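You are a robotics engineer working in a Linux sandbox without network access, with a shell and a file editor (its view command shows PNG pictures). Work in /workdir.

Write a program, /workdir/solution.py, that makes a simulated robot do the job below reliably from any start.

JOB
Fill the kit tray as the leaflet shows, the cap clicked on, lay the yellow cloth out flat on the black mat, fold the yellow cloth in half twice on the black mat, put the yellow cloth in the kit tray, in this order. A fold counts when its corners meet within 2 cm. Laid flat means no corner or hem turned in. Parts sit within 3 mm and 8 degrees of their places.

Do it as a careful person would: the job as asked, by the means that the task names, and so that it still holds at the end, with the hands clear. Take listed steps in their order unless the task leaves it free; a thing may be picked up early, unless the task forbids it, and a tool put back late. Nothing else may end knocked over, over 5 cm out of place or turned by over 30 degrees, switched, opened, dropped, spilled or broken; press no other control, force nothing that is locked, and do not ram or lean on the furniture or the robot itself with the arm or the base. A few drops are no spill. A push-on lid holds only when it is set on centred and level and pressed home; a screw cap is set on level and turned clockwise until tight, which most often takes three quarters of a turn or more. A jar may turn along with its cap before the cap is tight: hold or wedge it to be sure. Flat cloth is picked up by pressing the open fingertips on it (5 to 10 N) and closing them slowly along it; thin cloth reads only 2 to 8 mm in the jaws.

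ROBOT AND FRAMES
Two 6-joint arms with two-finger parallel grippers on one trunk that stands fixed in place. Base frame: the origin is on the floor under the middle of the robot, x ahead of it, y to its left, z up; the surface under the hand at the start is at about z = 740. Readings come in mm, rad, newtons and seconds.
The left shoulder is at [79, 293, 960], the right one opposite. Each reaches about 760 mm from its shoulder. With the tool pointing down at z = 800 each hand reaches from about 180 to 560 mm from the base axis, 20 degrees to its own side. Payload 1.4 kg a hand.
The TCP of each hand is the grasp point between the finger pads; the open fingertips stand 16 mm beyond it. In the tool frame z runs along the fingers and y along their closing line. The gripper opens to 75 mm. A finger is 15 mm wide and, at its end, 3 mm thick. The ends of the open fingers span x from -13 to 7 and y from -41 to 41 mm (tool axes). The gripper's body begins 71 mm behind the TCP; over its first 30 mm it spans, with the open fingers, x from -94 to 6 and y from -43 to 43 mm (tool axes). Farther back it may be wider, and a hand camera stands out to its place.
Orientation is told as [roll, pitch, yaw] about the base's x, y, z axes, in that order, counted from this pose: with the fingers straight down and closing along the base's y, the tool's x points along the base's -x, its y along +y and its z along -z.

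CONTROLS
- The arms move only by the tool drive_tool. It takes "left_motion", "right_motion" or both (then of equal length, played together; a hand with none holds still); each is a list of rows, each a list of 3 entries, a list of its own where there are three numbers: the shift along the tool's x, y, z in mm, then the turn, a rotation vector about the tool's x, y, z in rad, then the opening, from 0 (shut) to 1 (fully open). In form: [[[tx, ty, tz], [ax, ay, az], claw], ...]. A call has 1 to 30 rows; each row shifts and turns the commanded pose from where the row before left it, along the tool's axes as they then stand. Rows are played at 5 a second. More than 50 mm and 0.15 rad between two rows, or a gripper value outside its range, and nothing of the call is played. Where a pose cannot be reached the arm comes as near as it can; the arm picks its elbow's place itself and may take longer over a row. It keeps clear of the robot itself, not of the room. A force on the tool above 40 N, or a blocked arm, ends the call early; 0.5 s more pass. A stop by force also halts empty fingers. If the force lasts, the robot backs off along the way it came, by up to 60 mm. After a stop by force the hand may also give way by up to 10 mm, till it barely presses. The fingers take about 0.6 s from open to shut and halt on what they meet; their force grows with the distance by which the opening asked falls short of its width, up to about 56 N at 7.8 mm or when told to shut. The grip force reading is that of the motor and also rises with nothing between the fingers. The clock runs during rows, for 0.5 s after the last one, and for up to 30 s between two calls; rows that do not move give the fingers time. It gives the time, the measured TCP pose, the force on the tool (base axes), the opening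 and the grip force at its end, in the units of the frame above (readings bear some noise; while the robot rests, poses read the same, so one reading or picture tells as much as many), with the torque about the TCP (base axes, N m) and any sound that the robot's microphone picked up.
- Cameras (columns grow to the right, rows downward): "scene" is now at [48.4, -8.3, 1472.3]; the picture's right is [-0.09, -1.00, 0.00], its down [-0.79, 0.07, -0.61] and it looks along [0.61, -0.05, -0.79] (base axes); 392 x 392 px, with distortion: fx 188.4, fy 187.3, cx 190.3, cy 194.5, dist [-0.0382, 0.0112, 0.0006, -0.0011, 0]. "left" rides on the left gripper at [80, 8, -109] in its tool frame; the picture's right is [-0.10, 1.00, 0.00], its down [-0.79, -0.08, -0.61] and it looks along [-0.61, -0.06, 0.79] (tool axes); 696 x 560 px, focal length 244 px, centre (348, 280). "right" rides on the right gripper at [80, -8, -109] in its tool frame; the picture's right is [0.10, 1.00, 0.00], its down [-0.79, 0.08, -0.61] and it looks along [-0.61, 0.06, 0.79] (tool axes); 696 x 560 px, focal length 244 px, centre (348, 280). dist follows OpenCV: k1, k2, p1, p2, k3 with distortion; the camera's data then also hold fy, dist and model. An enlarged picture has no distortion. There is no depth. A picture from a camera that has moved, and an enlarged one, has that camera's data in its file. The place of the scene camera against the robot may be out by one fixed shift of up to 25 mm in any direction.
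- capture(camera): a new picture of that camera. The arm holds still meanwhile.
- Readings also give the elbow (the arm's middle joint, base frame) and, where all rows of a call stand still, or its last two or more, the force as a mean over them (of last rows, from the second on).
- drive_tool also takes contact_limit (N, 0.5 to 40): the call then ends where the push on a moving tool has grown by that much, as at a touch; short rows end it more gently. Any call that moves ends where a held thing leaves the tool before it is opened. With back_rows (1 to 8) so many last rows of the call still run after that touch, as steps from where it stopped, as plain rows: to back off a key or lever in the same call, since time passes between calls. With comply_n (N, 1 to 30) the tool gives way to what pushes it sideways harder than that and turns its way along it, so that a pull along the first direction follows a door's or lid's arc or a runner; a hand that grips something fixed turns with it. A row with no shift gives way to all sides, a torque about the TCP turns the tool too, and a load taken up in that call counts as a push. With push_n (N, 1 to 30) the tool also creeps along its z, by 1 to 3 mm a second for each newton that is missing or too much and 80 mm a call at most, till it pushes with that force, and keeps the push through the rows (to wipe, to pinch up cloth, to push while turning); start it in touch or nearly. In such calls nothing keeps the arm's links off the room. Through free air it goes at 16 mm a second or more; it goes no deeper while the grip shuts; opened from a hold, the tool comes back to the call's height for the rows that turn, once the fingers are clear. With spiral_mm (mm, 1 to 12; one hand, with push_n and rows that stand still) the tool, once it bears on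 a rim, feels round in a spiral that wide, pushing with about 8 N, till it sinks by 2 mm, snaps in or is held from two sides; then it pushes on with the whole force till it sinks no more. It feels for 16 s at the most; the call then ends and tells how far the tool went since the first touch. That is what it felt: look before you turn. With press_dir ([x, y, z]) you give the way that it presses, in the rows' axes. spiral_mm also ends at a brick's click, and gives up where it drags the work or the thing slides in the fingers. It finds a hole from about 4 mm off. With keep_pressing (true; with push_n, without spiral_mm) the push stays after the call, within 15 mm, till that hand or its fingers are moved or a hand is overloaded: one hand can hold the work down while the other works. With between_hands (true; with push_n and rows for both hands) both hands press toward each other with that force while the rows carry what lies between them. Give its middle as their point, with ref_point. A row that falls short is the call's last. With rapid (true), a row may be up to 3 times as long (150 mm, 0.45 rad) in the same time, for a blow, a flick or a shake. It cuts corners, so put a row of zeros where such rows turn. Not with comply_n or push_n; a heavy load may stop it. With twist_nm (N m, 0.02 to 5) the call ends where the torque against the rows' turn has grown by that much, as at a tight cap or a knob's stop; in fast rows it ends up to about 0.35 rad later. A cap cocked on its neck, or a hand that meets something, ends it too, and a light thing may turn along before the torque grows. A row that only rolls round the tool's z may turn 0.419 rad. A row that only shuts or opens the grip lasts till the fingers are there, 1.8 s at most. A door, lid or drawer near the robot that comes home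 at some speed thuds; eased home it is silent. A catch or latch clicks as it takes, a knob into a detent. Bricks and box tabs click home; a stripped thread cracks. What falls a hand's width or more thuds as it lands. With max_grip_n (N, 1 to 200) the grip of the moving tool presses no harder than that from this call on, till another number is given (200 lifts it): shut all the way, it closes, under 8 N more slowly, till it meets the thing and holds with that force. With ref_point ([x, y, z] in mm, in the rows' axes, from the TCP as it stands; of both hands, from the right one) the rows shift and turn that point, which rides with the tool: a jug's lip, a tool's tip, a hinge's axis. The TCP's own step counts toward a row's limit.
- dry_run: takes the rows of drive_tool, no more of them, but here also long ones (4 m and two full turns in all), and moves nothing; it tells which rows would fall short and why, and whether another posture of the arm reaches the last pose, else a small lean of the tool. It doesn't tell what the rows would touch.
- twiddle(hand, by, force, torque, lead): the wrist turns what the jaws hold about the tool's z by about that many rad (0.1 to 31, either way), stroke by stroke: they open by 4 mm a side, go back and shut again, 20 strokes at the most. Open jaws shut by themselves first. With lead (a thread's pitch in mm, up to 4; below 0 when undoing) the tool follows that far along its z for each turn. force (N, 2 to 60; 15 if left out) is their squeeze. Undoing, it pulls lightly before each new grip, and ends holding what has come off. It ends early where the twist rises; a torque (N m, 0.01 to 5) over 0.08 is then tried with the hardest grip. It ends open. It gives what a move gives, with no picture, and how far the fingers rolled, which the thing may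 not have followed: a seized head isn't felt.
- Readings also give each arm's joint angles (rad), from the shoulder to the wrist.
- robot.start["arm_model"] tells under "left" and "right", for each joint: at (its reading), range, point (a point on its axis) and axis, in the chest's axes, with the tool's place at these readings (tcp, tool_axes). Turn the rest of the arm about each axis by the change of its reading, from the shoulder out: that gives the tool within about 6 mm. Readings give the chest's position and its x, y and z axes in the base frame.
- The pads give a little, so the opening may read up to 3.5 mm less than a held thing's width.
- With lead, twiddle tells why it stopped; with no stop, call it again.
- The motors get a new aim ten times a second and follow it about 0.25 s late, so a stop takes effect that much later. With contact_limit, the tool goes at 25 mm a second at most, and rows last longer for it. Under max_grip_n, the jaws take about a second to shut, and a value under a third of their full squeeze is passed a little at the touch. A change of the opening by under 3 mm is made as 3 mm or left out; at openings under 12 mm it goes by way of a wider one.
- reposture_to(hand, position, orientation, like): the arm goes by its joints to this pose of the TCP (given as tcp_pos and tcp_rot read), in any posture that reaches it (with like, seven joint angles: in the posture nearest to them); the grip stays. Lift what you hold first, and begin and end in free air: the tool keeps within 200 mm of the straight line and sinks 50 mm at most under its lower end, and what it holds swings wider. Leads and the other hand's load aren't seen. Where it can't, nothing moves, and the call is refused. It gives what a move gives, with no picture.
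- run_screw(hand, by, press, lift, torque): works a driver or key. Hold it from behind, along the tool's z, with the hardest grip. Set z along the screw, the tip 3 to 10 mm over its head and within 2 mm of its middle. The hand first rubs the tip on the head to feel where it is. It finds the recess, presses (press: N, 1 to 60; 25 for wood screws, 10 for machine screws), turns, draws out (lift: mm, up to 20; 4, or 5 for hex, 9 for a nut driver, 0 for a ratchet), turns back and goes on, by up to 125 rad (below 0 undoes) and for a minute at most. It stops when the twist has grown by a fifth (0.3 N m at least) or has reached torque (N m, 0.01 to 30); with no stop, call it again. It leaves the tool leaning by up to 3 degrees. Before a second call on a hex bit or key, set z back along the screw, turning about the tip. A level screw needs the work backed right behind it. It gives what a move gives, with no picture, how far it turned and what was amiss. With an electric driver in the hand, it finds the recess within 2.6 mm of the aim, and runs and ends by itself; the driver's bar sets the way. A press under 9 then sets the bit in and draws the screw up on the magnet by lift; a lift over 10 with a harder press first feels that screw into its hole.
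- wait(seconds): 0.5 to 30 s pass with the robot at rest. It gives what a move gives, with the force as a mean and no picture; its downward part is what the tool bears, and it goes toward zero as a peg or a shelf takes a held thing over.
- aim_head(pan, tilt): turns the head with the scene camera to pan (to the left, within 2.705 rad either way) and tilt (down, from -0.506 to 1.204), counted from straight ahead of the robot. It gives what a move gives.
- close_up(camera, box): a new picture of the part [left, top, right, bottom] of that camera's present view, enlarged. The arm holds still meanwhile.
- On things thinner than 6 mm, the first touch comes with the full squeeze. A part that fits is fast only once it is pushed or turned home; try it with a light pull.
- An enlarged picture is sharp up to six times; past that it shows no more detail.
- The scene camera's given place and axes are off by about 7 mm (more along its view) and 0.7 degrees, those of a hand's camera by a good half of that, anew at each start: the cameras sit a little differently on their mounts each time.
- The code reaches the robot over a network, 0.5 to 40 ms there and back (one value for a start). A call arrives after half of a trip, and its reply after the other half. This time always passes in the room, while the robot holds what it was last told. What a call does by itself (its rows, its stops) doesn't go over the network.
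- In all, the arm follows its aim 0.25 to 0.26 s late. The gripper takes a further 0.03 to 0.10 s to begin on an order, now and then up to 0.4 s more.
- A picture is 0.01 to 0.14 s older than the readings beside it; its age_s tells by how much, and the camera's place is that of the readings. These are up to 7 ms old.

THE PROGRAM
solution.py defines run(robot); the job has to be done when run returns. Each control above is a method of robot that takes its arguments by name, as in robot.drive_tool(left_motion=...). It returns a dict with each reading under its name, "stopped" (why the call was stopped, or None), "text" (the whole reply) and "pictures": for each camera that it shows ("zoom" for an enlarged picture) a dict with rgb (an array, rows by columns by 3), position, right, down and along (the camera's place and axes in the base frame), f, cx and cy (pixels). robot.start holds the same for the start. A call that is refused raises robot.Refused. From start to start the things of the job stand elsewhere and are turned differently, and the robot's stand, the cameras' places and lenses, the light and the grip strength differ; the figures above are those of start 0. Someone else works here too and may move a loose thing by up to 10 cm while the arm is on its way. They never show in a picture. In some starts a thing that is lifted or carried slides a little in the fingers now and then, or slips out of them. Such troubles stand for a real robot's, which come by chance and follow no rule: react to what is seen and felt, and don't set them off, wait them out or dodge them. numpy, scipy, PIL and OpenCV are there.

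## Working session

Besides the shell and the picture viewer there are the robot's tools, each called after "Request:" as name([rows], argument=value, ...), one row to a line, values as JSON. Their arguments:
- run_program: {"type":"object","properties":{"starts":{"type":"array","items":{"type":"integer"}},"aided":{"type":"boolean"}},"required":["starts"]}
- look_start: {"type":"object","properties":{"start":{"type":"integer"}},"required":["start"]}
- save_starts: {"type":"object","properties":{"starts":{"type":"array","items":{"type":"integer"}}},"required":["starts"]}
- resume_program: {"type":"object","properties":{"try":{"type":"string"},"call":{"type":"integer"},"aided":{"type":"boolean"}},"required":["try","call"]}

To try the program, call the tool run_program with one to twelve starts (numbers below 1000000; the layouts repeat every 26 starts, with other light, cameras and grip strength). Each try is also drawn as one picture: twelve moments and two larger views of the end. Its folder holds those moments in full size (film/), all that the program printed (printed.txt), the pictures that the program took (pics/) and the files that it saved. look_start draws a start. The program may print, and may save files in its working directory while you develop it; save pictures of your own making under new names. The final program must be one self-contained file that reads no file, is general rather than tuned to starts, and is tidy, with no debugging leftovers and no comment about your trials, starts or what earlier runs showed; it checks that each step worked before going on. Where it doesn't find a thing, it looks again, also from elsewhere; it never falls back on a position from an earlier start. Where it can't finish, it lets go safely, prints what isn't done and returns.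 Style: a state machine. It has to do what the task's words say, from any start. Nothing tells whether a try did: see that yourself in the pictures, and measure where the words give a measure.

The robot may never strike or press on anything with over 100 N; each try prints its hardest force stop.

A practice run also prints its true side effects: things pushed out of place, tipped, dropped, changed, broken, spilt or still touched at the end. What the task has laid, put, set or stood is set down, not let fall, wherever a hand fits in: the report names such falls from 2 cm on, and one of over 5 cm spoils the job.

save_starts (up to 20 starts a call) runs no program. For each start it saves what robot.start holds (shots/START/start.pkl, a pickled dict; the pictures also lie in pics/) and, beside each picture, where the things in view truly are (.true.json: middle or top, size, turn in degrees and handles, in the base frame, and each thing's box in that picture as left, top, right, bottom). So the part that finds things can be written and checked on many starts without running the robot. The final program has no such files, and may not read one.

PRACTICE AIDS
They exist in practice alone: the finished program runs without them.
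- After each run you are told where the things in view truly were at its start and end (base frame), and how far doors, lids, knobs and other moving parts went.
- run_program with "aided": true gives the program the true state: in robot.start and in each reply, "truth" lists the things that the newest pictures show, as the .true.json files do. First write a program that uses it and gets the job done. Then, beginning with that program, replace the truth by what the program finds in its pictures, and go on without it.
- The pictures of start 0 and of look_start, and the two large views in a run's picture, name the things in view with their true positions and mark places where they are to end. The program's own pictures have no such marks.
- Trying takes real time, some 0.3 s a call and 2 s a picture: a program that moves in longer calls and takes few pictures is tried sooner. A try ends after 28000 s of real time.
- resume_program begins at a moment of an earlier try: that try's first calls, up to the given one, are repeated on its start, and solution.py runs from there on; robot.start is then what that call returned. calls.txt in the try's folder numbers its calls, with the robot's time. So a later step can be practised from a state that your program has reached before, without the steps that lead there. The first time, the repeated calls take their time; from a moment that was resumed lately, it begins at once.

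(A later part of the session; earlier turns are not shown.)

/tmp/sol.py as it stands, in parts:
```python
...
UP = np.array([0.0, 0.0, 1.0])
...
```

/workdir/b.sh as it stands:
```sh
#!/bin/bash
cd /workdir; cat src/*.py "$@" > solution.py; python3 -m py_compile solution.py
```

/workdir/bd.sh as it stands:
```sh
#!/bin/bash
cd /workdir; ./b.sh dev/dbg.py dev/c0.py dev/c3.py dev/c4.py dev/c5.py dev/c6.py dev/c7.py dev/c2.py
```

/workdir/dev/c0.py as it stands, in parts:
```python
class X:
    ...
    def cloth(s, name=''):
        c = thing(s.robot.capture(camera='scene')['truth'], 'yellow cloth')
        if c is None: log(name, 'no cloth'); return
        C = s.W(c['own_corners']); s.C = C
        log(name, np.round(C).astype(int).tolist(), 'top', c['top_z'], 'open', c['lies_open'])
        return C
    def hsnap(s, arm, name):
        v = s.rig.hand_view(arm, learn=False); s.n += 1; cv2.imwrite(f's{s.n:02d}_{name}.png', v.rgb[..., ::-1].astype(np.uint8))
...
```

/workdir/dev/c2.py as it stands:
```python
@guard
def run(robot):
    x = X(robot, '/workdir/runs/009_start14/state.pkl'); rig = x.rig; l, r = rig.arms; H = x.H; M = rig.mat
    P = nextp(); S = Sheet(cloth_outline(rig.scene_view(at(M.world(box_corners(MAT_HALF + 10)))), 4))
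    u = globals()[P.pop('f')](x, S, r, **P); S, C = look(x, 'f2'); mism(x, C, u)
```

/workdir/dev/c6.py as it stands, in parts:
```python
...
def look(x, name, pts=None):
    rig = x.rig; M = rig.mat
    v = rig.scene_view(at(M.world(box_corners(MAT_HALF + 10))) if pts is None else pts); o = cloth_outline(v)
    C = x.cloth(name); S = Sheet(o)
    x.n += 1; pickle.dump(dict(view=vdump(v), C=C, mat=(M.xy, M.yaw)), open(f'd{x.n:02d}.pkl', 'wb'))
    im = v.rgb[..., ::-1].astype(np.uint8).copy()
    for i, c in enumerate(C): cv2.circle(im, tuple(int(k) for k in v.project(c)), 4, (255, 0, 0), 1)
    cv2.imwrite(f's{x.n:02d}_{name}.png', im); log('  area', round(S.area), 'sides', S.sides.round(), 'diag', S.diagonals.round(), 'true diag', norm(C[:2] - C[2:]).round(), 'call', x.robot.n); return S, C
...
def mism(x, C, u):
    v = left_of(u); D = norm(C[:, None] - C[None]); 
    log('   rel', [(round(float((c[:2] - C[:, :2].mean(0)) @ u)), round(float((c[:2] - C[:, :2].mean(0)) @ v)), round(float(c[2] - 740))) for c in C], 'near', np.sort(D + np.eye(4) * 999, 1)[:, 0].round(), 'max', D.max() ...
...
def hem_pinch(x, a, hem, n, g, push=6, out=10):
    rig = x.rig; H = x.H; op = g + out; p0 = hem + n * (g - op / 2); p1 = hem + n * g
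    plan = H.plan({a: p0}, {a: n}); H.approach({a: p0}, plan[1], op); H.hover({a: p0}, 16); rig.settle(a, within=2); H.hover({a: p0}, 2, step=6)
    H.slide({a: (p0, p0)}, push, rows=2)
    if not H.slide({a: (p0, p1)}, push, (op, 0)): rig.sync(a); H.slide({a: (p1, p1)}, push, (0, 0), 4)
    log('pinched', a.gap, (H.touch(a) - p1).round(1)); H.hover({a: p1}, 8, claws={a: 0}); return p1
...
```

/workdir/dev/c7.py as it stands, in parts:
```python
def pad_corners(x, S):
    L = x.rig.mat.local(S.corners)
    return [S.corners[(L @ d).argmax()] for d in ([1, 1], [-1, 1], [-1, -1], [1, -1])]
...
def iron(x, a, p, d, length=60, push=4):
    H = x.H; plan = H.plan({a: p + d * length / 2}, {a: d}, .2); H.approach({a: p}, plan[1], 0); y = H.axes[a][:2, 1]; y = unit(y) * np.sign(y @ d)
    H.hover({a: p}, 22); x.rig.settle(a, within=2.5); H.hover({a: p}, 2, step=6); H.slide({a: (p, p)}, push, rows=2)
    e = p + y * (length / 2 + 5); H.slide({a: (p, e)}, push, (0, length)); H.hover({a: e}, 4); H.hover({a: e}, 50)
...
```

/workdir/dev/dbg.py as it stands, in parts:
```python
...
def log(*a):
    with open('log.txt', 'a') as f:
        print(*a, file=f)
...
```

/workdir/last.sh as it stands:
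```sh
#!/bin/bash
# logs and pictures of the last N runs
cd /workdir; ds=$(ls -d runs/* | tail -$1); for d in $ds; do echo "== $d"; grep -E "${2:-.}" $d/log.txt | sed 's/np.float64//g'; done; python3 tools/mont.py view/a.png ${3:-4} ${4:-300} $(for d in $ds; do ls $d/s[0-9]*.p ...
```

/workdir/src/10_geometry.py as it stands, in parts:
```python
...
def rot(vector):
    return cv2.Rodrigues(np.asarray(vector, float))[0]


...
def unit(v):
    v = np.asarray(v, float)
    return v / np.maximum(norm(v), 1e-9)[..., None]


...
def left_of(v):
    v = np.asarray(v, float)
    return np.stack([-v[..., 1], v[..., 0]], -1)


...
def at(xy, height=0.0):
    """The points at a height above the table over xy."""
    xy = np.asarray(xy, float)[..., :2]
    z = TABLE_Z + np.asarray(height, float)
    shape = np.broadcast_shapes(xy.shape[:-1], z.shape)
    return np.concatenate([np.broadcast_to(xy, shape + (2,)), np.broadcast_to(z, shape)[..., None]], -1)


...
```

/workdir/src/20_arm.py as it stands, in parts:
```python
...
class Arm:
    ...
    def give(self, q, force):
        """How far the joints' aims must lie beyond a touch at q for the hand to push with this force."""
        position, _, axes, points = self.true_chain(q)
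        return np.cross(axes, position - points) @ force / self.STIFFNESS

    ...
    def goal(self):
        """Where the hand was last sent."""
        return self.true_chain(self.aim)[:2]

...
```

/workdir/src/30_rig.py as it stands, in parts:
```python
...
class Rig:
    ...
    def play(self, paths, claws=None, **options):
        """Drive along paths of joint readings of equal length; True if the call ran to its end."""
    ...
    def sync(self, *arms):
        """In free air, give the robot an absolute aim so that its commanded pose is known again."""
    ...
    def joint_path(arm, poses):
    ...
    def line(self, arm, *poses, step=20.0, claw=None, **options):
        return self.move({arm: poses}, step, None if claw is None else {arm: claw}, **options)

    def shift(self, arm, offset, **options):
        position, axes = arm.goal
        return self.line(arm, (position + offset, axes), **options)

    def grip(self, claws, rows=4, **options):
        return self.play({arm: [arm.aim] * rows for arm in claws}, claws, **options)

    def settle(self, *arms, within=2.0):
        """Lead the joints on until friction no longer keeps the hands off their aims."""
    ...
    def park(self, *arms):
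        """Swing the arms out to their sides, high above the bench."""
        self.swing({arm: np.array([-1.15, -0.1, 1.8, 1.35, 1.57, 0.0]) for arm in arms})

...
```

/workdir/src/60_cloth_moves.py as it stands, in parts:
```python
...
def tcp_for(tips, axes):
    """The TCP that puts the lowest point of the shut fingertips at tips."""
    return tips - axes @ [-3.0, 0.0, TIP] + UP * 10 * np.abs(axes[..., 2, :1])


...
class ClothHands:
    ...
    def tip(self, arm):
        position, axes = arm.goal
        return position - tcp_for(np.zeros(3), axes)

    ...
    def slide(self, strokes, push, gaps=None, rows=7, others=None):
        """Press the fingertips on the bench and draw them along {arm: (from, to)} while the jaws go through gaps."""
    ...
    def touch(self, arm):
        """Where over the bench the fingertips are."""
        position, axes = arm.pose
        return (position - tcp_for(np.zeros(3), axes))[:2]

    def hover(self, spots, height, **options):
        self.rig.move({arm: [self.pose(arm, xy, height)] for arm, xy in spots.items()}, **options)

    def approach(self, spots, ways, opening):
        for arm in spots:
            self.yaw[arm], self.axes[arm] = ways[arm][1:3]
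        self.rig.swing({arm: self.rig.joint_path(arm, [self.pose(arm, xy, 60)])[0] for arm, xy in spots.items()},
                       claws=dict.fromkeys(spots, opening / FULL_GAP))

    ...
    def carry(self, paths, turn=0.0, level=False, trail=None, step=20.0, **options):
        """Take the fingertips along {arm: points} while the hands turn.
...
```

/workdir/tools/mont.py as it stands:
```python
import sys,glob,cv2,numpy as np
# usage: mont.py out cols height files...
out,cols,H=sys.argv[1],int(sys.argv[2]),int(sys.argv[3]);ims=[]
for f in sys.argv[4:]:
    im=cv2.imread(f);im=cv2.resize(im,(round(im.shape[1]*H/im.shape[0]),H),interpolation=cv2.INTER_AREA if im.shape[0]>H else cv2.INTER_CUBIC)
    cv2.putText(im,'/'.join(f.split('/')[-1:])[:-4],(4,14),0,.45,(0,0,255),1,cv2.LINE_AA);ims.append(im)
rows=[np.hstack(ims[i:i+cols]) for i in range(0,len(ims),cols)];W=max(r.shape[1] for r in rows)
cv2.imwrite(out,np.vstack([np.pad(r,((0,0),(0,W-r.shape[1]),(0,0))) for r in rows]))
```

Request:
resume_program(try="runs/050_start14", call=383, aided=true)

```text
start 14: the program ran to its end; ended at 665 s after 17 calls; force stops 0; side effects: none; picture: runs/070_start14/film.png
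truly, at the start (base frame, mm): screen spray middle [640.0, -219.0, 784.0], turned -47.0 degrees; dust brush middle [585.0, -173.0, 776.0], turned 101.0 degrees; swab tube middle [591.0, -88.0, 773.0], turned 122.0 degrees; spray cap middle [489.0, -113.0, 753.0], turned 57.0 degrees; yellow cloth middle [362.0, 198.0, 759.0], its own corners [[320.0, 298.0, 741.0], [368.0, 220.0, 741.0], [449.0, 172.0, 757.0], [278.0, 156.0, 741.0]], 30% lying open; black mat top [422.0, -135.0, 740.0], turned -90.0 degrees; kit tray top [545.0, 154.0, 744.0], turned -90.0 degrees; kit tray middle [545.0, 185.0, 755.0], turned -90.0 degrees; thumb nut middle [555.0, -355.0, 745.0], turned -90.0 degrees; thumb nut middle [607.0, -355.0, 745.0], turned -90.0 degrees; face plate middle [635.0, -470.0, 755.0], turned -90.0 degrees; panel rest middle [635.0, -470.0, 746.0], turned -90.0 degrees
truly, at the end (base frame, mm): screen spray middle [370.0, -478.0, 784.0], turned -85.0 degrees; dust brush middle [298.0, -479.0, 776.0], turned 49.0 degrees; swab tube middle [359.0, -549.0, 773.0], turned 61.0 degrees; spray cap middle [300.0, -551.0, 753.0], turned -3.0 degrees; yellow cloth middle [422.0, -74.0, 745.0], its own corners [[472.0, -12.0, 750.0], [466.0, -21.0, 751.0], [473.0, -4.0, 741.0], [464.0, -10.0, 754.0]], 27% lying open; black mat top [422.0, -135.0, 740.0], turned -90.0 degrees; kit tray top [553.0, 162.0, 744.0], turned -89.0 degrees; kit tray middle [552.0, 193.0, 755.0], turned -89.0 degrees; thumb nut middle [555.0, -355.0, 745.0], turned -90.0 degrees; thumb nut middle [607.0, -355.0, 745.0], turned -90.0 degrees; thumb nut middle [659.0, -355.0, 745.0], turned -90.0 degrees; care kit leaflet middle [855.0, 77.0, 873.0], turned -81.0 degrees; thumb nut middle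 [711.0, -355.0, 745.0], turned -90.0 degrees
```

```bash
cd /workdir; ./last.sh 3 "PARAMS|   rel|pinch [0-9]|pinched|CRASH|Error|Trouble|from tip" 3 330
```

```text
== runs/068_start14
PARAMS f='foldD'
pinched 2.6 [-0.9 -8.8]
corner from tip [[29.0, -2.0, 18.0], [23.0, -14.0, -1.0]]
corner from tip [[30.0, 16.0, 23.0], [26.0, -5.0, 11.0]]
corner from tip [[36.0, 7.0, 24.0], [29.0, -9.0, 10.0]] [ 0.01 -0.24 -0.97]
CRASH on + offset, axes), **options)
    raise Trouble(f"the {arm.name} hand cannot reach {np.round(pose[0])}")
<run_path>.Trouble: the right hand cannot reach [419.   1. 804.]
== runs/069_start14
PARAMS f='foldD', open=.12, side=35
pinched 2.6 [-1. -9.]
corner from tip [[24.0, -10.0, 3.0], [19.0, -13.0, 2.0]]
corner from tip [[32.0, 0.0, 9.0], [21.0, -4.0, 9.0]]
corner from tip [[35.0, 3.0, 16.0], [22.0, -4.0, 11.0]] [ 0.01 -0.24 -0.97]
CRASH on + offset, axes), **options)
    raise Trouble(f"the {arm.name} hand cannot reach {np.round(pose[0])}")
<run_path>.Trouble: the right hand cannot reach [428.   0. 804.]
== runs/070_start14
PARAMS f='foldD', open=.12, side=35, g=24
pinched 2.4 [-6.6 -9.5]
corner from tip [[14.0, -3.0, 12.0], [12.0, -4.0, 8.0]]
corner from tip [[21.0, 6.0, 15.0], [19.0, 4.0, 12.0]]
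corner from tip [[21.0, 6.0, 20.0], [19.0, 4.0, 16.0]] [ 0.11 -0.23 -0.97]
CRASH on + offset, axes), **options)
    raise Trouble(f"the {arm.name} hand cannot reach {np.round(pose[0])}")
<run_path>.Trouble: the right hand cannot reach [428.  25. 814.]
```

View /workdir/view/a.png

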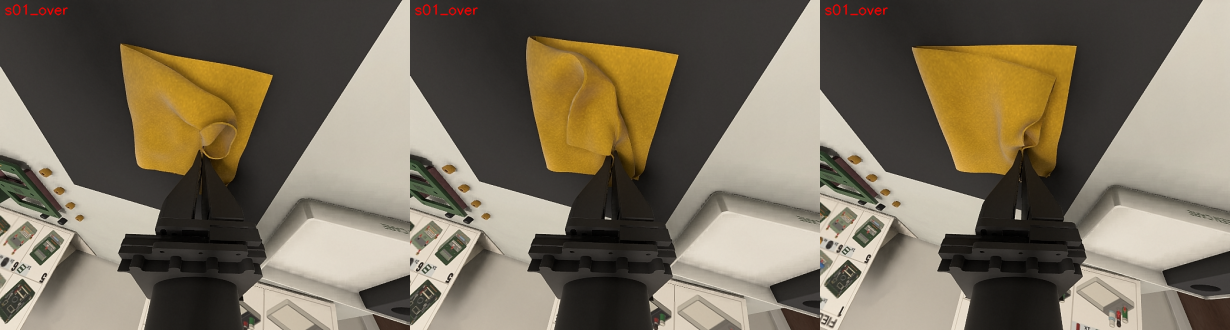

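```bash
cd /workdir; cat >> dev/c7.py <<'E'
def foldD(x, S, a, g=24, side=45, top=105, open=.25, short=0, ironing=True, push=6):
    rig = x.rig; H = x.H; M = rig.mat; fl, nl, nr, fr = pad_corners(x, S); c0, c1 = (fl, fr) if a is rig.right else (fr, fl); n = unit(c1 - c0); b = left_of(n) * a.side
    C = x.cloth('before'); mv = np.argsort((C[:, :2] - c0) @ n); rel = lambda C: (C[mv[:2]] - H.tip(a)).round().tolist()
    near = np.abs((S.outline - c0) @ b - side) < 12; hem = c0 + b * side; hem = hem + n * (((S.outline - hem) @ n)[near].min() + 2)
    p = hem_pinch(x, a, hem, n, g, push); C = x.cloth('pinch'); log('corner from tip', rel(C))
    q = C[mv[2:], :2].mean(0) + b * (side - 3) - n * (g + short)
    P = lambda s, h: at(p + (q - p) * s, h)
    H.carry({a: [P(.08, 45), P(.3, top * .9), P(.6, top)]}, trail=-n); C = x.cloth('up'); log('corner from tip', rel(C))
    H.carry({a: [P(.85, top * .6), P(1, 12)]}, trail=-n); C = x.cloth('over'); log('corner from tip', rel(C), a.goal[1][:, 2]); x.hsnap(a, 'over')
    rig.grip({a: open}, 4); z = a.goal[1][:, 2]; rig.shift(a, -z * 15 + np.r_[n, 0] * 25, step=8); rig.shift(a, UP * 50); rig.park(a)
    if ironing:
        S, C = look(x, 'rel'); mism(x, C, n); d = unit(n - b * .5); iron(x, a, C[mv[2:], :2].mean(0) - d * 62 + b * 8, d, 70); rig.park(a)
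    return n
E
./bd.sh
cat > dev/queue.txt <<'E'
f='foldD'
f='foldD', side=55, g=20
f='foldD', side=55, g=30
E
```

```text
(no output)
```

Request:
resume_program(try="runs/050_start14", call=383, aided=true)

```text
start 14: the program ran to its end; ended at 689 s after 32 calls; force stops 0; side effects: none; picture: runs/071_start14/film.png
truly, at the start (base frame, mm): screen spray middle [640.0, -219.0, 784.0], turned -47.0 degrees; dust brush middle [585.0, -173.0, 776.0], turned 101.0 degrees; swab tube middle [591.0, -88.0, 773.0], turned 122.0 degrees; spray cap middle [489.0, -113.0, 753.0], turned 57.0 degrees; yellow cloth middle [362.0, 198.0, 759.0], its own corners [[320.0, 298.0, 741.0], [368.0, 220.0, 741.0], [449.0, 172.0, 757.0], [278.0, 156.0, 741.0]], 30% lying open; black mat top [422.0, -135.0, 740.0], turned -90.0 degrees; kit tray top [545.0, 154.0, 744.0], turned -90.0 degrees; kit tray middle [545.0, 185.0, 755.0], turned -90.0 degrees; thumb nut middle [555.0, -355.0, 745.0], turned -90.0 degrees; thumb nut middle [607.0, -355.0, 745.0], turned -90.0 degrees; face plate middle [635.0, -470.0, 755.0], turned -90.0 degrees; panel rest middle [635.0, -470.0, 746.0], turned -90.0 degrees
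truly, at the end (base frame, mm): screen spray middle [370.0, -478.0, 784.0], turned -85.0 degrees; dust brush middle [298.0, -479.0, 776.0], turned 49.0 degrees; swab tube middle [359.0, -549.0, 773.0], turned 61.0 degrees; spray cap middle [300.0, -551.0, 753.0], turned -3.0 degrees; yellow cloth middle [445.0, -195.0, 747.0], its own corners [[501.0, -276.0, 748.0], [488.0, -281.0, 749.0], [528.0, -119.0, 741.0], [481.0, -278.0, 748.0]], 33% lying open; black mat top [422.0, -135.0, 740.0], turned -90.0 degrees; kit tray top [553.0, 162.0, 744.0], turned -89.0 degrees
```

Request:
resume_program(try="runs/050_start14", call=383, aided=true)

```text
start 14: the program ran to its end; ended at 691 s after 35 calls; force stops 0; side effects: none; picture: runs/072_start14/film.png
truly, at the start (base frame, mm): screen spray middle [640.0, -219.0, 784.0], turned -47.0 degrees; dust brush middle [585.0, -173.0, 776.0], turned 101.0 degrees; swab tube middle [591.0, -88.0, 773.0], turned 122.0 degrees; spray cap middle [489.0, -113.0, 753.0], turned 57.0 degrees; yellow cloth middle [362.0, 198.0, 759.0], its own corners [[320.0, 298.0, 741.0], [368.0, 220.0, 741.0], [449.0, 172.0, 757.0], [278.0, 156.0, 741.0]], 30% lying open; black mat top [422.0, -135.0, 740.0], turned -90.0 degrees; kit tray top [545.0, 154.0, 744.0], turned -90.0 degrees; kit tray middle [545.0, 185.0, 755.0], turned -90.0 degrees; thumb nut middle [555.0, -355.0, 745.0], turned -90.0 degrees; thumb nut middle [607.0, -355.0, 745.0], turned -90.0 degrees; face plate middle [635.0, -470.0, 755.0], turned -90.0 degrees; panel rest middle [635.0, -470.0, 746.0], turned -90.0 degrees
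truly, at the end (base frame, mm): screen spray middle [370.0, -478.0, 784.0], turned -85.0 degrees; dust brush middle [298.0, -479.0, 776.0], turned 49.0 degrees; swab tube middle [359.0, -549.0, 773.0], turned 61.0 degrees; spray cap middle [300.0, -551.0, 753.0], turned -3.0 degrees; yellow cloth middle [440.0, -211.0, 747.0], its own corners [[493.0, -291.0, 753.0], [487.0, -290.0, 749.0], [527.0, -156.0, 742.0], [485.0, -282.0, 750.0]], 35% lying open; black mat top [422.0, -135.0, 740.0], turned -90.0 degrees; kit tray top [553.0, 162.0, 744.0], turned -89.0 degrees
```

Request:
resume_program(try="runs/050_start14", call=383, aided=true)

```text
start 14: the program ran to its end; ended at 693 s after 32 calls; force stops 0; side effects: none; picture: runs/073_start14/film.png
truly, at the start (base frame, mm): screen spray middle [640.0, -219.0, 784.0], turned -47.0 degrees; dust brush middle [585.0, -173.0, 776.0], turned 101.0 degrees; swab tube middle [591.0, -88.0, 773.0], turned 122.0 degrees; spray cap middle [489.0, -113.0, 753.0], turned 57.0 degrees; yellow cloth middle [362.0, 198.0, 759.0], its own corners [[320.0, 298.0, 741.0], [368.0, 220.0, 741.0], [449.0, 172.0, 757.0], [278.0, 156.0, 741.0]], 30% lying open; black mat top [422.0, -135.0, 740.0], turned -90.0 degrees; kit tray top [545.0, 154.0, 744.0], turned -90.0 degrees; kit tray middle [545.0, 185.0, 755.0], turned -90.0 degrees; thumb nut middle [555.0, -355.0, 745.0], turned -90.0 degrees; thumb nut middle [607.0, -355.0, 745.0], turned -90.0 degrees; face plate middle [635.0, -470.0, 755.0], turned -90.0 degrees; panel rest middle [635.0, -470.0, 746.0], turned -90.0 degrees
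truly, at the end (base frame, mm): screen spray middle [370.0, -478.0, 784.0], turned -85.0 degrees; dust brush middle [298.0, -479.0, 776.0], turned 49.0 degrees; swab tube middle [359.0, -549.0, 773.0], turned 61.0 degrees; spray cap middle [300.0, -551.0, 753.0], turned -3.0 degrees; yellow cloth middle [449.0, -230.0, 748.0], its own corners [[499.0, -315.0, 752.0], [491.0, -314.0, 749.0], [515.0, -177.0, 741.0], [475.0, -304.0, 759.0]], 32% lying open; black mat top [422.0, -135.0, 740.0], turned -90.0 degrees; kit tray top [553.0, 162.0, 744.0], turned -89.0 degrees
```

```bash
cd /workdir; ./last.sh 3 "PARAMS|   rel|pinch [0-9]|pinched|CRASH|Error|Trouble|from tip" 3 330
```

```text
== runs/071_start14
PARAMS f='foldD'
pinched 2.1 [-2.2  6.8]
corner from tip [[43.0, 31.0, -2.0], [18.0, 5.0, 16.0]]
corner from tip [[70.0, 97.0, -104.0], [21.0, -15.0, 9.0]]
corner from tip [[76.0, 145.0, -11.0], [20.0, -8.0, 15.0]] [-0.02  0.66 -0.75]
   rel [(42, 1, 8), (47, -12, 8), (-125, 34, 1), (36, -23, 12)] near [ 13.  13. 171.  16.] max 178.0
   rel [(38, 0, 8), (42, -13, 9), (-119, 32, 1), (39, -20, 8)] near [ 14.   8. 159.   8.] max 167.0
== runs/072_start14
PARAMS f='foldD', side=55, g=20
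pinched 8.1 [-0.2  6.5]
corner from tip [[60.0, 16.0, -7.0], [39.0, 18.0, 6.0]]
corner from tip [[84.0, 37.0, -104.0], [39.0, 20.0, 1.0]]
corner from tip [[94.0, 123.0, -11.0], [29.0, 35.0, 15.0]] [-0.02  0.66 -0.75]
   rel [(39, -8, 14), (37, -14, 9), (-97, 40, 1), (21, -18, 25)] near [  8.   8. 134.  22.] max 144.0
   rel [(36, -6, 13), (35, -12, 9), (-98, 32, 2), (27, -14, 10)] near [  7.   7. 133.   8.] max 140.0
== runs/073_start14
PARAMS f='foldD', side=55, g=30
pinched 2.1 [0.1 7.9]
corner from tip [[54.0, 29.0, -5.0], [35.0, 21.0, 10.0]]
corner from tip [[69.0, 22.0, -102.0], [40.0, -1.0, 13.0]]
corner from tip [[85.0, 92.0, -11.0], [40.0, 6.0, 17.0]] [-0.02  0.66 -0.75]
   rel [(33, -3, 14), (33, -10, 9), (-90, 32, 1), (24, -19, 22)] near [  9.   9. 127.  18.] max 131.0
   rel [(38, 3, 12), (36, -5, 9), (-100, 23, 1), (26, -21, 19)] near [  9.   9. 134.  21.] max 139.0
```

View /workdir/view/a.png

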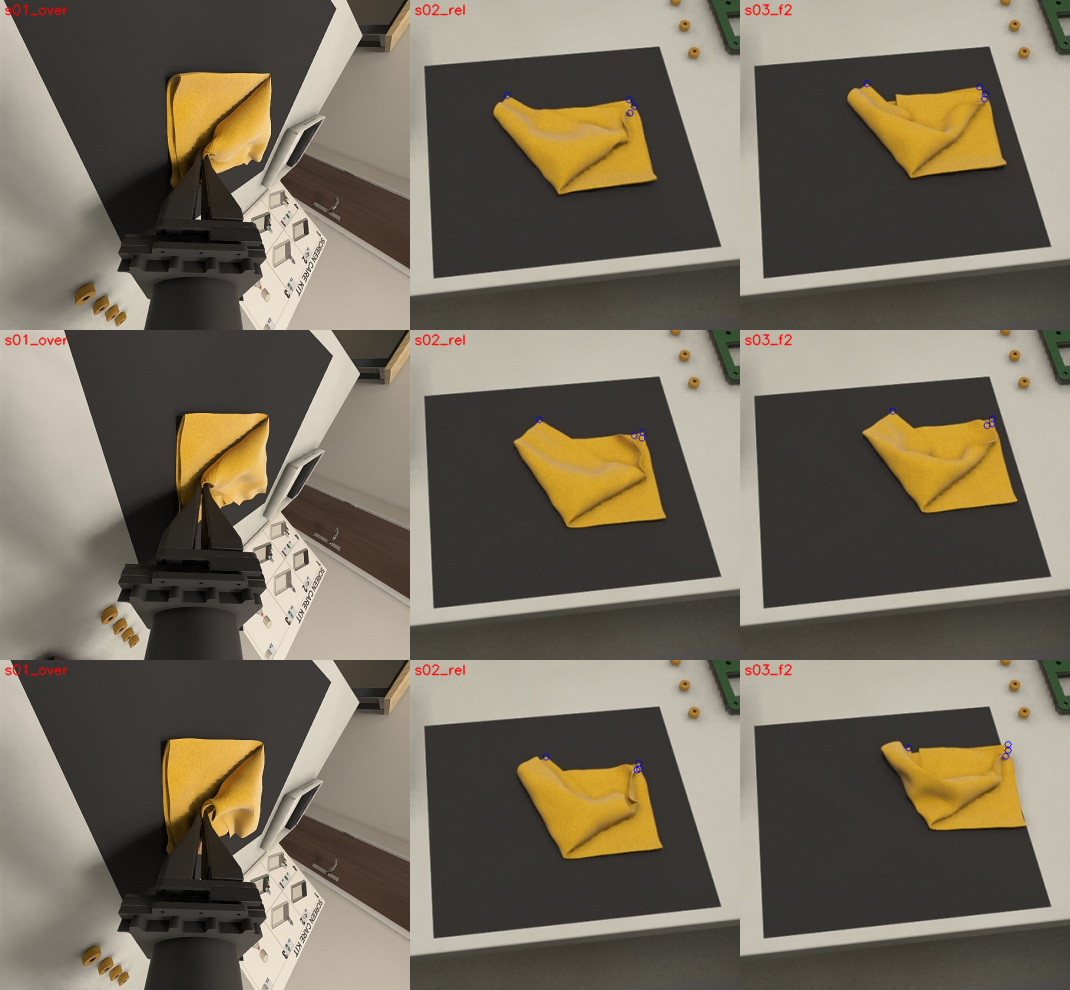

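```bash
cd /workdir; cat >> dev/c7.py <<'E'
def heights(x, S, a):
    rig = x.rig; H = x.H; fl, nl, nr, fr = pad_corners(x, S); m = (fl + fr) / 2; b = unit(nl - fl)
    plan = H.plan({a: m}); H.approach({a: m}, plan[1], 0)
    for k in (-25, 25, -45, 45):
        p = m + b * k; H.hover({a: p}, 25); H.hover({a: p}, 2, step=6); z = []
        for f in (2, 4, 8, 14, 22):
            H.slide({a: (p, p)}, f, rows=2); z.append(a.pose[0][2] - 756)
        log('height', k, np.array(z), a.force); H.hover({a: p}, 25)
    rig.park(a); return b
def hem_pinch(x, a, hem, n, g, push=6, out=10, dh=2.5):
    rig = x.rig; H = x.H; op = g + out; p0 = hem + n * (g - op / 2); p1 = hem + n * g
    plan = H.plan({a: p0}, {a: n}); _, yaw, R0, _ = plan[1][a]
    def pose(gap, h):
        R = rot(np.r_[-left_of(n), 0] * np.arcsin(dh / max(gap + 6, 18))) @ R0
        return tcp_for(at(p1 - n * gap / 2, h), R), R
    H.approach({a: p0}, {a: (0, yaw, pose(op, 0)[1])}, op); rig.line(a, pose(op, 16)); rig.settle(a, within=2); rig.line(a, pose(op, 2), step=6)
    gaps = np.r_[op, op, np.linspace(op, 0, 9)[1:]]; qs = [q + a.give(q, -UP * push) for q in rig.joint_path(a, [pose(k, 2) for k in gaps])]
    if not rig.play({a: qs}, {a: gaps / 75}): rig.sync(a); rig.play({a: qs[-1:] * 4}, {a: 0})
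    H.axes[a] = R0; log('pinched', a.gap, (H.touch(a) - p1).round(1)); H.hover({a: p1}, 8, claws={a: 0}); return p1
def try_hem(x, S, a, g=26, side=40, **k):
    rig = x.rig; H = x.H; fl, nl, nr, fr = pad_corners(x, S); c0, c1 = fl, fr; n = unit(c1 - c0); b = left_of(n) * a.side
    C = x.cloth('before'); mv = np.argsort((C[:, :2] - c0) @ n); rel = lambda C: (C[mv[:2]] - H.tip(a)).round().tolist()
    near = np.abs((S.outline - c0) @ b - side) < 12; hem = c0 + b * side; hem = hem + n * (((S.outline - hem) @ n)[near].min() + 2)
    p = hem_pinch(x, a, hem, n, g, **k); C = x.cloth('pinch'); log('corner from tip', rel(C))
    H.carry({a: [at(p + n * 10, 45), at(p + n * 50, 90)]}, trail=n * 0); C = x.cloth('up'); log('corner from tip', rel(C)); x.hsnap(a, 'up'); return n
E
./bd.sh
cat > dev/queue.txt <<'E'
f='heights'
f='try_hem', dh=2
f='try_hem', dh=3.5
f='try_hem', dh=2, push=14
E
```

```text
(no output)
```

Request:
resume_program(try="runs/050_start14", call=383, aided=true)

```text
start 14: the program ran to its end; ended at 696 s after 39 calls; force stops 0; side effects: none; picture: runs/074_start14/film.png
truly, at the start (base frame, mm): screen spray middle [640.0, -219.0, 784.0], turned -47.0 degrees; dust brush middle [585.0, -173.0, 776.0], turned 101.0 degrees; swab tube middle [591.0, -88.0, 773.0], turned 122.0 degrees; spray cap middle [489.0, -113.0, 753.0], turned 57.0 degrees; yellow cloth middle [362.0, 198.0, 759.0], its own corners [[320.0, 298.0, 741.0], [368.0, 220.0, 741.0], [449.0, 172.0, 757.0], [278.0, 156.0, 741.0]], 30% lying open; black mat top [422.0, -135.0, 740.0], turned -90.0 degrees; kit tray top [545.0, 154.0, 744.0], turned -90.0 degrees; kit tray middle [545.0, 185.0, 755.0], turned -90.0 degrees; thumb nut middle [555.0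, -355.0, 745.0], turned -90.0 degrees; thumb nut middle [607.0, -355.0, 745.0], turned -90.0 degrees; face plate middle [635.0, -470.0, 755.0], turned -90.0 degrees; panel rest middle [635.0, -470.0, 746.0], turned -90.0 degrees
truly, at the end (base frame, mm): screen spray middle [370.0, -478.0, 784.0], turned -85.0 degrees; dust brush middle [298.0, -479.0, 776.0], turned 49.0 degrees; swab tube middle [359.0, -549.0, 773.0], turned 61.0 degrees; spray cap middle [300.0, -551.0, 753.0], turned -3.0 degrees; yellow cloth middle [414.0, -134.0, 743.0], its own corners [[473.0, -261.0, 753.0], [465.0, -258.0, 749.0], [476.0, -11.0, 741.0], [466.0, -14.0, 754.0]], 49% lying open; black mat top [422.0, -135.0, 740.0], turned -90.0 degrees; kit tray top [553.0, 162.0, 744.0], turned -89.0 degrees
```

Request:
resume_program(try="runs/050_start14", call=383, aided=true)

```text
start 14: the program ran to its end; ended at 660 s after 15 calls; force stops 0; side effects: care cloth is still touched; picture: runs/075_start14/film.png
truly, at the start (base frame, mm): screen spray middle [640.0, -219.0, 784.0], turned -47.0 degrees; dust brush middle [585.0, -173.0, 776.0], turned 101.0 degrees; swab tube middle [591.0, -88.0, 773.0], turned 122.0 degrees; spray cap middle [489.0, -113.0, 753.0], turned 57.0 degrees; yellow cloth middle [362.0, 198.0, 759.0], its own corners [[320.0, 298.0, 741.0], [368.0, 220.0, 741.0], [449.0, 172.0, 757.0], [278.0, 156.0, 741.0]], 30% lying open; black mat top [422.0, -135.0, 740.0], turned -90.0 degrees; kit tray top [545.0, 154.0, 744.0], turned -90.0 degrees; kit tray middle [545.0, 185.0, 755.0], turned -90.0 degrees; thumb nut middle [555.0, -355.0, 745.0], turned -90.0 degrees; thumb nut middle [607.0, -355.0, 745.0], turned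 -90.0 degrees; face plate middle [635.0, -470.0, 755.0], turned -90.0 degrees; panel rest middle [635.0, -470.0, 746.0], turned -90.0 degrees
truly, at the end (base frame, mm): screen spray middle [370.0, -478.0, 784.0], turned -85.0 degrees; dust brush middle [298.0, -479.0, 776.0], turned 49.0 degrees; swab tube middle [359.0, -549.0, 773.0], turned 61.0 degrees; spray cap middle [300.0, -551.0, 753.0], turned -3.0 degrees; yellow cloth middle [418.0, -141.0, 756.0], its own corners [[474.0, -260.0, 753.0], [466.0, -257.0, 749.0], [478.0, -10.0, 744.0], [451.0, -80.0, 842.0]], 47% lying open; black mat top [422.0, -135.0, 740.0], turned -90.0 degrees; kit tray top [553.0, 162.0, 744.0], turned -89.0 degrees; thumb nut middle [555.0, -355.0, 745.0], turned -90.0 degrees; thumb nut middle [607.0, -355.0, 745.0], turned -90.0 degrees; kit tray middle [552.0, 193.0, 755.0], turned -89.0 degrees; thumb nut middle [659.0, -355.0, 745.0], turned -90.0 degrees; thumb nut middle [711.0, -355.0, 745.0], turned -90.0 degrees; care kit leaflet middle [855.0, 77.0, 873.0], turned -81.0 degrees; face plate middle [635.0, -470.0, 755.0], turned -90.0 degrees
```

Request:
resume_program(try="runs/050_start14", call=383, aided=true)

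```text
start 14: the program ran to its end; ended at 660 s after 15 calls; force stops 0; side effects: care cloth is still touched; picture: runs/076_start14/film.png
truly, at the start (base frame, mm): screen spray middle [640.0, -219.0, 784.0], turned -47.0 degrees; dust brush middle [585.0, -173.0, 776.0], turned 101.0 degrees; swab tube middle [591.0, -88.0, 773.0], turned 122.0 degrees; spray cap middle [489.0, -113.0, 753.0], turned 57.0 degrees; yellow cloth middle [362.0, 198.0, 759.0], its own corners [[320.0, 298.0, 741.0], [368.0, 220.0, 741.0], [449.0, 172.0, 757.0], [278.0, 156.0, 741.0]], 30% lying open; black mat top [422.0, -135.0, 740.0], turned -90.0 degrees; kit tray top [545.0, 154.0, 744.0], turned -90.0 degrees; kit tray middle [545.0, 185.0, 755.0], turned -90.0 degrees; thumb nut middle [555.0, -355.0, 745.0], turned -90.0 degrees; thumb nut middle [607.0, -355.0, 745.0], turned -90.0 degrees; face plate middle [635.0, -470.0, 755.0], turned -90.0 degrees; panel rest middle [635.0, -470.0, 746.0], turned -90.0 degrees
truly, at the end (base frame, mm): screen spray middle [370.0, -478.0, 784.0], turned -85.0 degrees; dust brush middle [298.0, -479.0, 776.0], turned 49.0 degrees; swab tube middle [359.0, -549.0, 773.0], turned 61.0 degrees; spray cap middle [300.0, -551.0, 753.0], turned -3.0 degrees; yellow cloth middle [418.0, -137.0, 755.0], its own corners [[475.0, -255.0, 752.0], [467.0, -253.0, 749.0], [476.0, -5.0, 742.0], [453.0, -81.0, 837.0]], 47% lying open; black mat top [422.0, -135.0, 740.0], turned -90.0 degrees; kit tray top [553.0, 162.0, 744.0], turned -89.0 degrees; thumb nut middle [555.0, -355.0, 745.0], turned -90.0 degrees; thumb nut middle [607.0, -355.0, 745.0], turned -90.0 degrees; kit tray middle [552.0, 193.0, 755.0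], turned -89.0 degrees; thumb nut middle [659.0, -355.0, 745.0], turned -90.0 degrees; thumb nut middle [711.0, -355.0, 745.0], turned -90.0 degrees; care kit leaflet middle [855.0, 77.0, 873.0], turned -81.0 degrees; face plate middle [635.0, -470.0, 755.0], turned -90.0 degrees; panel rest middle [635.0, -470.0, 746.0], turned -90.0 degrees
```

Request:
resume_program(try="runs/050_start14", call=383, aided=true)

```text
start 14: the program ran to its end; ended at 661 s after 15 calls; force stops 0; side effects: care cloth is still touched; picture: runs/077_start14/film.png
truly, at the start (base frame, mm): screen spray middle [640.0, -219.0, 784.0], turned -47.0 degrees; dust brush middle [585.0, -173.0, 776.0], turned 101.0 degrees; swab tube middle [591.0, -88.0, 773.0], turned 122.0 degrees; spray cap middle [489.0, -113.0, 753.0], turned 57.0 degrees; yellow cloth middle [362.0, 198.0, 759.0], its own corners [[320.0, 298.0, 741.0], [368.0, 220.0, 741.0], [449.0, 172.0, 757.0], [278.0, 156.0, 741.0]], 30% lying open; black mat top [422.0, -135.0, 740.0], turned -90.0 degrees; kit tray top [545.0, 154.0, 744.0], turned -90.0 degrees; kit tray middle [545.0, 185.0, 755.0], turned -90.0 degrees; thumb nut middle [555.0, -355.0, 745.0], turned -90.0 degrees; thumb nut middle [607.0, -355.0, 745.0], turned -90.0 degrees; face plate middle [635.0, -470.0, 755.0], turned -90.0 degrees; panel rest middle [635.0, -470.0, 746.0], turned -90.0 degrees
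truly, at the end (base frame, mm): screen spray middle [370.0, -478.0, 784.0], turned -85.0 degrees; dust brush middle [298.0, -479.0, 776.0], turned 49.0 degrees; swab tube middle [359.0, -549.0, 773.0], turned 61.0 degrees; spray cap middle [300.0, -551.0, 753.0], turned -3.0 degrees; yellow cloth middle [417.0, -140.0, 753.0], its own corners [[474.0, -259.0, 753.0], [466.0, -257.0, 749.0], [475.0, -9.0, 743.0], [455.0, -79.0, 834.0]], 47% lying open; black mat top [422.0, -135.0, 740.0], turned -90.0 degrees; kit tray top [553.0, 162.0, 744.0], turned -89.0 degrees; thumb nut middle [555.0, -355.0, 745.0], turned -90.0 degrees; thumb nut middle [607.0, -355.0, 745.0], turned -90.0 degrees; kit tray middle [552.0, 193.0, 755.0], turned -89.0 degrees; thumb nut middle [659.0, -355.0, 745.0], turned -90.0 degrees; thumb nut middle [711.0, -355.0, 745.0], turned -90.0 degrees; care kit leaflet middle [855.0, 77.0, 873.0], turned -81.0 degrees
```

```bash
cd /workdir; ./last.sh 4 "PARAMS|height|pinch [0-9]|pinched|CRASH|Error|Trouble|from tip" 7 200
```

```text
== runs/074_start14
PARAMS f='heights'
height -25 [ 0.55  0.24 -0.45 -1.45 -2.83] [ 3.9  1.8 20.8]
height 25 [ 2.86  2.45  1.95  1.04 -0.06] [ 0.9  0.1 21.6]
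height -45 [ 0.29 -0.11 -0.71 -2.   -3.09] [ 2.1  2.3 21.1]
height 45 [ 2.55  2.24  1.64  0.73 -0.17] [ 0.  -1.1 21.4]
== runs/075_start14
PARAMS f='try_hem', dh=2
pinched 1.8 [-1.4  4.8]
corner from tip [[41.0, 18.0, -7.0], [16.0, 2.0, 12.0]]
corner from tip [[43.0, 71.0, -86.0], [16.0, 1.0, 12.0]]
== runs/076_start14
PARAMS f='try_hem', dh=3.5
pinched 1.9 [0.  4.3]
corner from tip [[42.0, 22.0, -7.0], [20.0, 0.0, 10.0]]
corner from tip [[41.0, 76.0, -88.0], [18.0, 0.0, 7.0]]
== runs/077_start14
PARAMS f='try_hem', dh=2, push=14
pinched 3.1 [0.  7.1]
corner from tip [[39.0, 20.0, -7.0], [19.0, 9.0, 8.0]]
corner from tip [[40.0, 72.0, -87.0], [21.0, 2.0, 4.0]]
```

```bash
cd /workdir; cat > dev/queue.txt <<'E'
f='try_hem', dh=2, push=10, g=42
f='try_hem', dh=2, push=10, g=54
f='try_hem', dh=2, push=10, g=65
E
```

```text
(no output)
```

Request:
resume_program(try="runs/050_start14", call=383, aided=true)

```text
start 14: the program ran to its end; ended at 661 s after 15 calls; force stops 0; side effects: care cloth is still touched; picture: runs/078_start14/film.png
truly, at the start (base frame, mm): screen spray middle [640.0, -219.0, 784.0], turned -47.0 degrees; dust brush middle [585.0, -173.0, 776.0], turned 101.0 degrees; swab tube middle [591.0, -88.0, 773.0], turned 122.0 degrees; spray cap middle [489.0, -113.0, 753.0], turned 57.0 degrees; yellow cloth middle [362.0, 198.0, 759.0], its own corners [[320.0, 298.0, 741.0], [368.0, 220.0, 741.0], [449.0, 172.0, 757.0], [278.0, 156.0, 741.0]], 30% lying open; black mat top [422.0, -135.0, 740.0], turned -90.0 degrees; kit tray top [545.0, 154.0, 744.0], turned -90.0 degrees; kit tray middle [545.0, 185.0, 755.0], turned -90.0 degrees; thumb nut middle [555.0, -355.0, 745.0], turned -90.0 degrees; thumb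 nut middle [607.0, -355.0, 745.0], turned -90.0 degrees; face plate middle [635.0, -470.0, 755.0], turned -90.0 degrees; panel rest middle [635.0, -470.0, 746.0], turned -90.0 degrees
truly, at the end (base frame, mm): screen spray middle [370.0, -478.0, 784.0], turned -85.0 degrees; dust brush middle [298.0, -479.0, 776.0], turned 49.0 degrees; swab tube middle [359.0, -549.0, 773.0], turned 61.0 degrees; spray cap middle [300.0, -551.0, 753.0], turned -3.0 degrees; yellow cloth middle [419.0, -148.0, 774.0], its own corners [[478.0, -250.0, 753.0], [470.0, -248.0, 749.0], [460.0, -94.0, 837.0], [446.0, -94.0, 853.0]], 34% lying open; black mat top [422.0, -135.0, 740.0], turned -90.0 degrees; kit tray top [553.0, 162.0, 744.0], turned -89.0 degrees; thumb nut middle [555.0, -355.0, 745.0], turned -90.0 degrees; thumb nut middle [607.0, -355.0, 745.0], turned -90.0 degrees; thumb nut middle [659.0, -355.0, 745.0], turned -90.0 degrees; kit tray middle [552.0, 193.0, 755.0], turned -89.0 degrees; thumb nut middle [711.0, -355.0, 745.0], turned -90.0 degrees; face plate middle [635.0, -470.0, 755.0], turned -90.0 degrees; panel rest middle [635.0, -470.0, 746.0], turned -90.0 degrees
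```

Request:
resume_program(try="runs/050_start14", call=383, aided=true)

```text
start 14: the program ran to its end; ended at 660 s after 15 calls; force stops 0; side effects: care cloth is still touched; picture: runs/079_start14/film.png
truly, at the start (base frame, mm): screen spray middle [640.0, -219.0, 784.0], turned -47.0 degrees; dust brush middle [585.0, -173.0, 776.0], turned 101.0 degrees; swab tube middle [591.0, -88.0, 773.0], turned 122.0 degrees; spray cap middle [489.0, -113.0, 753.0], turned 57.0 degrees; yellow cloth middle [362.0, 198.0, 759.0], its own corners [[320.0, 298.0, 741.0], [368.0, 220.0, 741.0], [449.0, 172.0, 757.0], [278.0, 156.0, 741.0]], 30% lying open; black mat top [422.0, -135.0, 740.0], turned -90.0 degrees; kit tray top [545.0, 154.0, 744.0], turned -90.0 degrees; kit tray middle [545.0, 185.0, 755.0], turned -90.0 degrees; thumb nut middle [555.0, -355.0, 745.0], turned -90.0 degrees; thumb nut middle [607.0, -355.0, 745.0], turned -90.0 degrees; face plate middle [635.0, -470.0, 755.0], turned -90.0 degrees; panel rest middle [635.0, -470.0, 746.0], turned -90.0 degrees
truly, at the end (base frame, mm): dust brush middle [298.0, -479.0, 776.0], turned 49.0 degrees; swab tube middle [359.0, -549.0, 773.0], turned 61.0 degrees; spray cap middle [300.0, -551.0, 753.0], turned -3.0 degrees; yellow cloth middle [417.0, -158.0, 773.0], its own corners [[478.0, -260.0, 748.0], [469.0, -263.0, 748.0], [470.0, -95.0, 824.0], [463.0, -94.0, 846.0]], 36% lying open; black mat top [422.0, -135.0, 740.0], turned -90.0 degrees; kit tray top [553.0, 162.0, 744.0], turned -89.0 degrees; thumb nut middle [555.0, -355.0, 745.0], turned -90.0 degrees; thumb nut middle [607.0, -355.0, 745.0], turned -90.0 degrees; thumb nut middle [659.0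, -355.0, 745.0], turned -90.0 degrees; kit tray middle [552.0, 193.0, 755.0], turned -89.0 degrees; thumb nut middle [711.0, -355.0, 745.0], turned -90.0 degrees; face plate middle [635.0, -470.0, 755.0], turned -90.0 degrees; panel rest middle [635.0, -470.0, 746.0], turned -90.0 degrees
```

Request:
resume_program(try="runs/050_start14", call=383, aided=true)

```text
start 14: the program ran to its end; ended at 660 s after 15 calls; force stops 0; side effects: care cloth is still touched; picture: runs/080_start14/film.png
truly, at the start (base frame, mm): screen spray middle [640.0, -219.0, 784.0], turned -47.0 degrees; dust brush middle [585.0, -173.0, 776.0], turned 101.0 degrees; swab tube middle [591.0, -88.0, 773.0], turned 122.0 degrees; spray cap middle [489.0, -113.0, 753.0], turned 57.0 degrees; yellow cloth middle [362.0, 198.0, 759.0], its own corners [[320.0, 298.0, 741.0], [368.0, 220.0, 741.0], [449.0, 172.0, 757.0], [278.0, 156.0, 741.0]], 30% lying open; black mat top [422.0, -135.0, 740.0], turned -90.0 degrees; kit tray top [545.0, 154.0, 744.0], turned -90.0 degrees; kit tray middle [545.0, 185.0, 755.0], turned -90.0 degrees; thumb nut middle [555.0, -355.0, 745.0], turned -90.0 degrees; thumb nut middle [607.0, -355.0, 745.0], turned -90.0 degrees; face plate middle [635.0, -470.0, 755.0], turned -90.0 degrees; panel rest middle [635.0, -470.0, 746.0], turned -90.0 degrees
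truly, at the end (base frame, mm): dust brush middle [298.0, -479.0, 776.0], turned 49.0 degrees; swab tube middle [359.0, -549.0, 773.0], turned 61.0 degrees; spray cap middle [300.0, -551.0, 753.0], turned -3.0 degrees; yellow cloth middle [418.0, -153.0, 771.0], its own corners [[477.0, -249.0, 753.0], [469.0, -247.0, 749.0], [474.0, -114.0, 825.0], [461.0, -105.0, 842.0]], 32% lying open; black mat top [422.0, -135.0, 740.0], turned -90.0 degrees; kit tray top [553.0, 162.0, 744.0], turned -89.0 degrees; thumb nut middle [555.0, -355.0, 745.0], turned -90.0 degrees; thumb nut middle [607.0, -355.0, 745.0], turned -90.0 degrees; thumb nut middle [659.0, -355.0, 745.0], turned -90.0 degrees; thumb nut middle [711.0, -355.0, 745.0], turned -90.0 degrees; kit tray middle [552.0, 193.0, 755.0], turned -89.0 degrees; face plate middle [635.0, -470.0, 755.0], turned -90.0 degrees; panel rest middle [635.0, -470.0, 746.0], turned -90.0 degrees
```

```bash
cd /workdir; ./last.sh 3 "PARAMS|height|pinch [0-9]|pinched|CRASH|Error|Trouble|from tip" 6 260
```

```text
== runs/078_start14
PARAMS f='try_hem', dh=2, push=10, g=42
pinched 7.0 [-2.6  9.3]
corner from tip [[24.0, 3.0, 8.0], [10.0, 3.0, 24.0]]
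corner from tip [[25.0, 3.0, 7.0], [12.0, 3.0, 23.0]]
== runs/079_start14
PARAMS f='try_hem', dh=2, push=10, g=54
pinched 5.3 [-2.3 14.2]
corner from tip [[35.0, 15.0, -5.0], [26.0, 16.0, 14.0]]
corner from tip [[35.0, 14.0, -6.0], [28.0, 15.0, 16.0]]
== runs/080_start14
PARAMS f='try_hem', dh=2, push=10, g=65
pinched 7.7 [-2.2 13.7]
corner from tip [[39.0, 7.0, -6.0], [25.0, 15.0, 11.0]]
corner from tip [[39.0, 6.0, -5.0], [26.0, 15.0, 12.0]]
```

View /workdir/view/a.png

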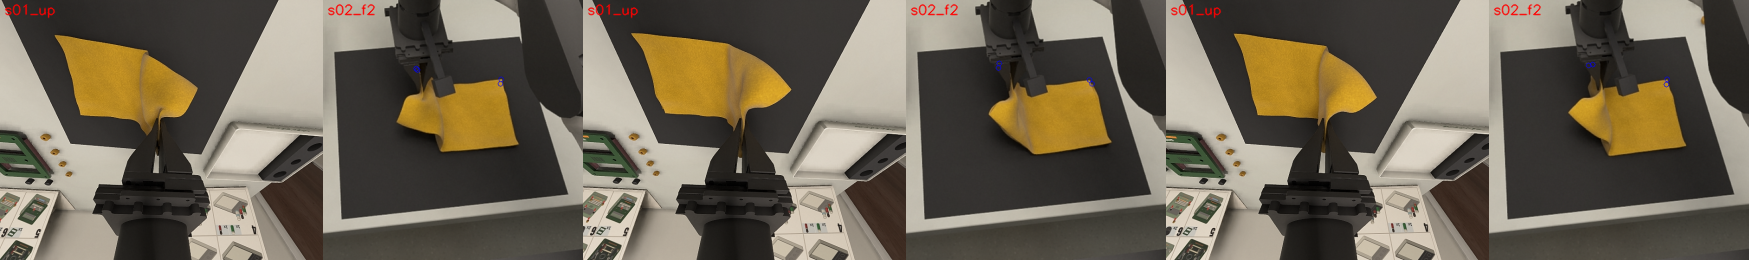

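```bash
cd /workdir; sed -i 's/p = hem_pinch(x, a, hem, n, g, push); C = x.cloth/p = hem_pinch(x, a, hem, n, g, push, dh=2); C = x.cloth/' dev/c7.py; ./bd.sh; cat > dev/queue.txt <<'E'
f='foldD', push=10, g=42, side=45
f='foldD', push=10, g=42, side=60, open=.15
f='foldD', push=10, g=36, side=52, open=.5
E
```

```text
(no output)
```

Request:
resume_program(try="runs/050_start14", call=383, aided=true)

```text
start 14: the program ran to its end; ended at 695 s after 34 calls; force stops 0; side effects: none; picture: runs/081_start14/film.png
truly, at the start (base frame, mm): screen spray middle [640.0, -219.0, 784.0], turned -47.0 degrees; dust brush middle [585.0, -173.0, 776.0], turned 101.0 degrees; swab tube middle [591.0, -88.0, 773.0], turned 122.0 degrees; spray cap middle [489.0, -113.0, 753.0], turned 57.0 degrees; yellow cloth middle [362.0, 198.0, 759.0], its own corners [[320.0, 298.0, 741.0], [368.0, 220.0, 741.0], [449.0, 172.0, 757.0], [278.0, 156.0, 741.0]], 30% lying open; black mat top [422.0, -135.0, 740.0], turned -90.0 degrees; kit tray top [545.0, 154.0, 744.0], turned -90.0 degrees; kit tray middle [545.0, 185.0, 755.0], turned -90.0 degrees; thumb nut middle [555.0, -355.0, 745.0], turned -90.0 degrees; thumb nut middle [607.0, -355.0, 745.0], turned -90.0 degrees; face plate middle [635.0, -470.0, 755.0], turned -90.0 degrees; panel rest middle [635.0, -470.0, 746.0], turned -90.0 degrees
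truly, at the end (base frame, mm): screen spray middle [370.0, -478.0, 784.0], turned -85.0 degrees; dust brush middle [298.0, -479.0, 776.0], turned 49.0 degrees; swab tube middle [359.0, -549.0, 773.0], turned 61.0 degrees; spray cap middle [300.0, -551.0, 753.0], turned -3.0 degrees; yellow cloth middle [443.0, -242.0, 745.0], its own corners [[500.0, -293.0, 743.0], [497.0, -293.0, 742.0], [499.0, -304.0, 760.0], [487.0, -318.0, 750.0]], 28% lying open; black mat top [422.0, -135.0, 740.0], turned -90.0 degrees; kit tray top [553.0, 162.0, 744.0], turned -89.0 degrees
```

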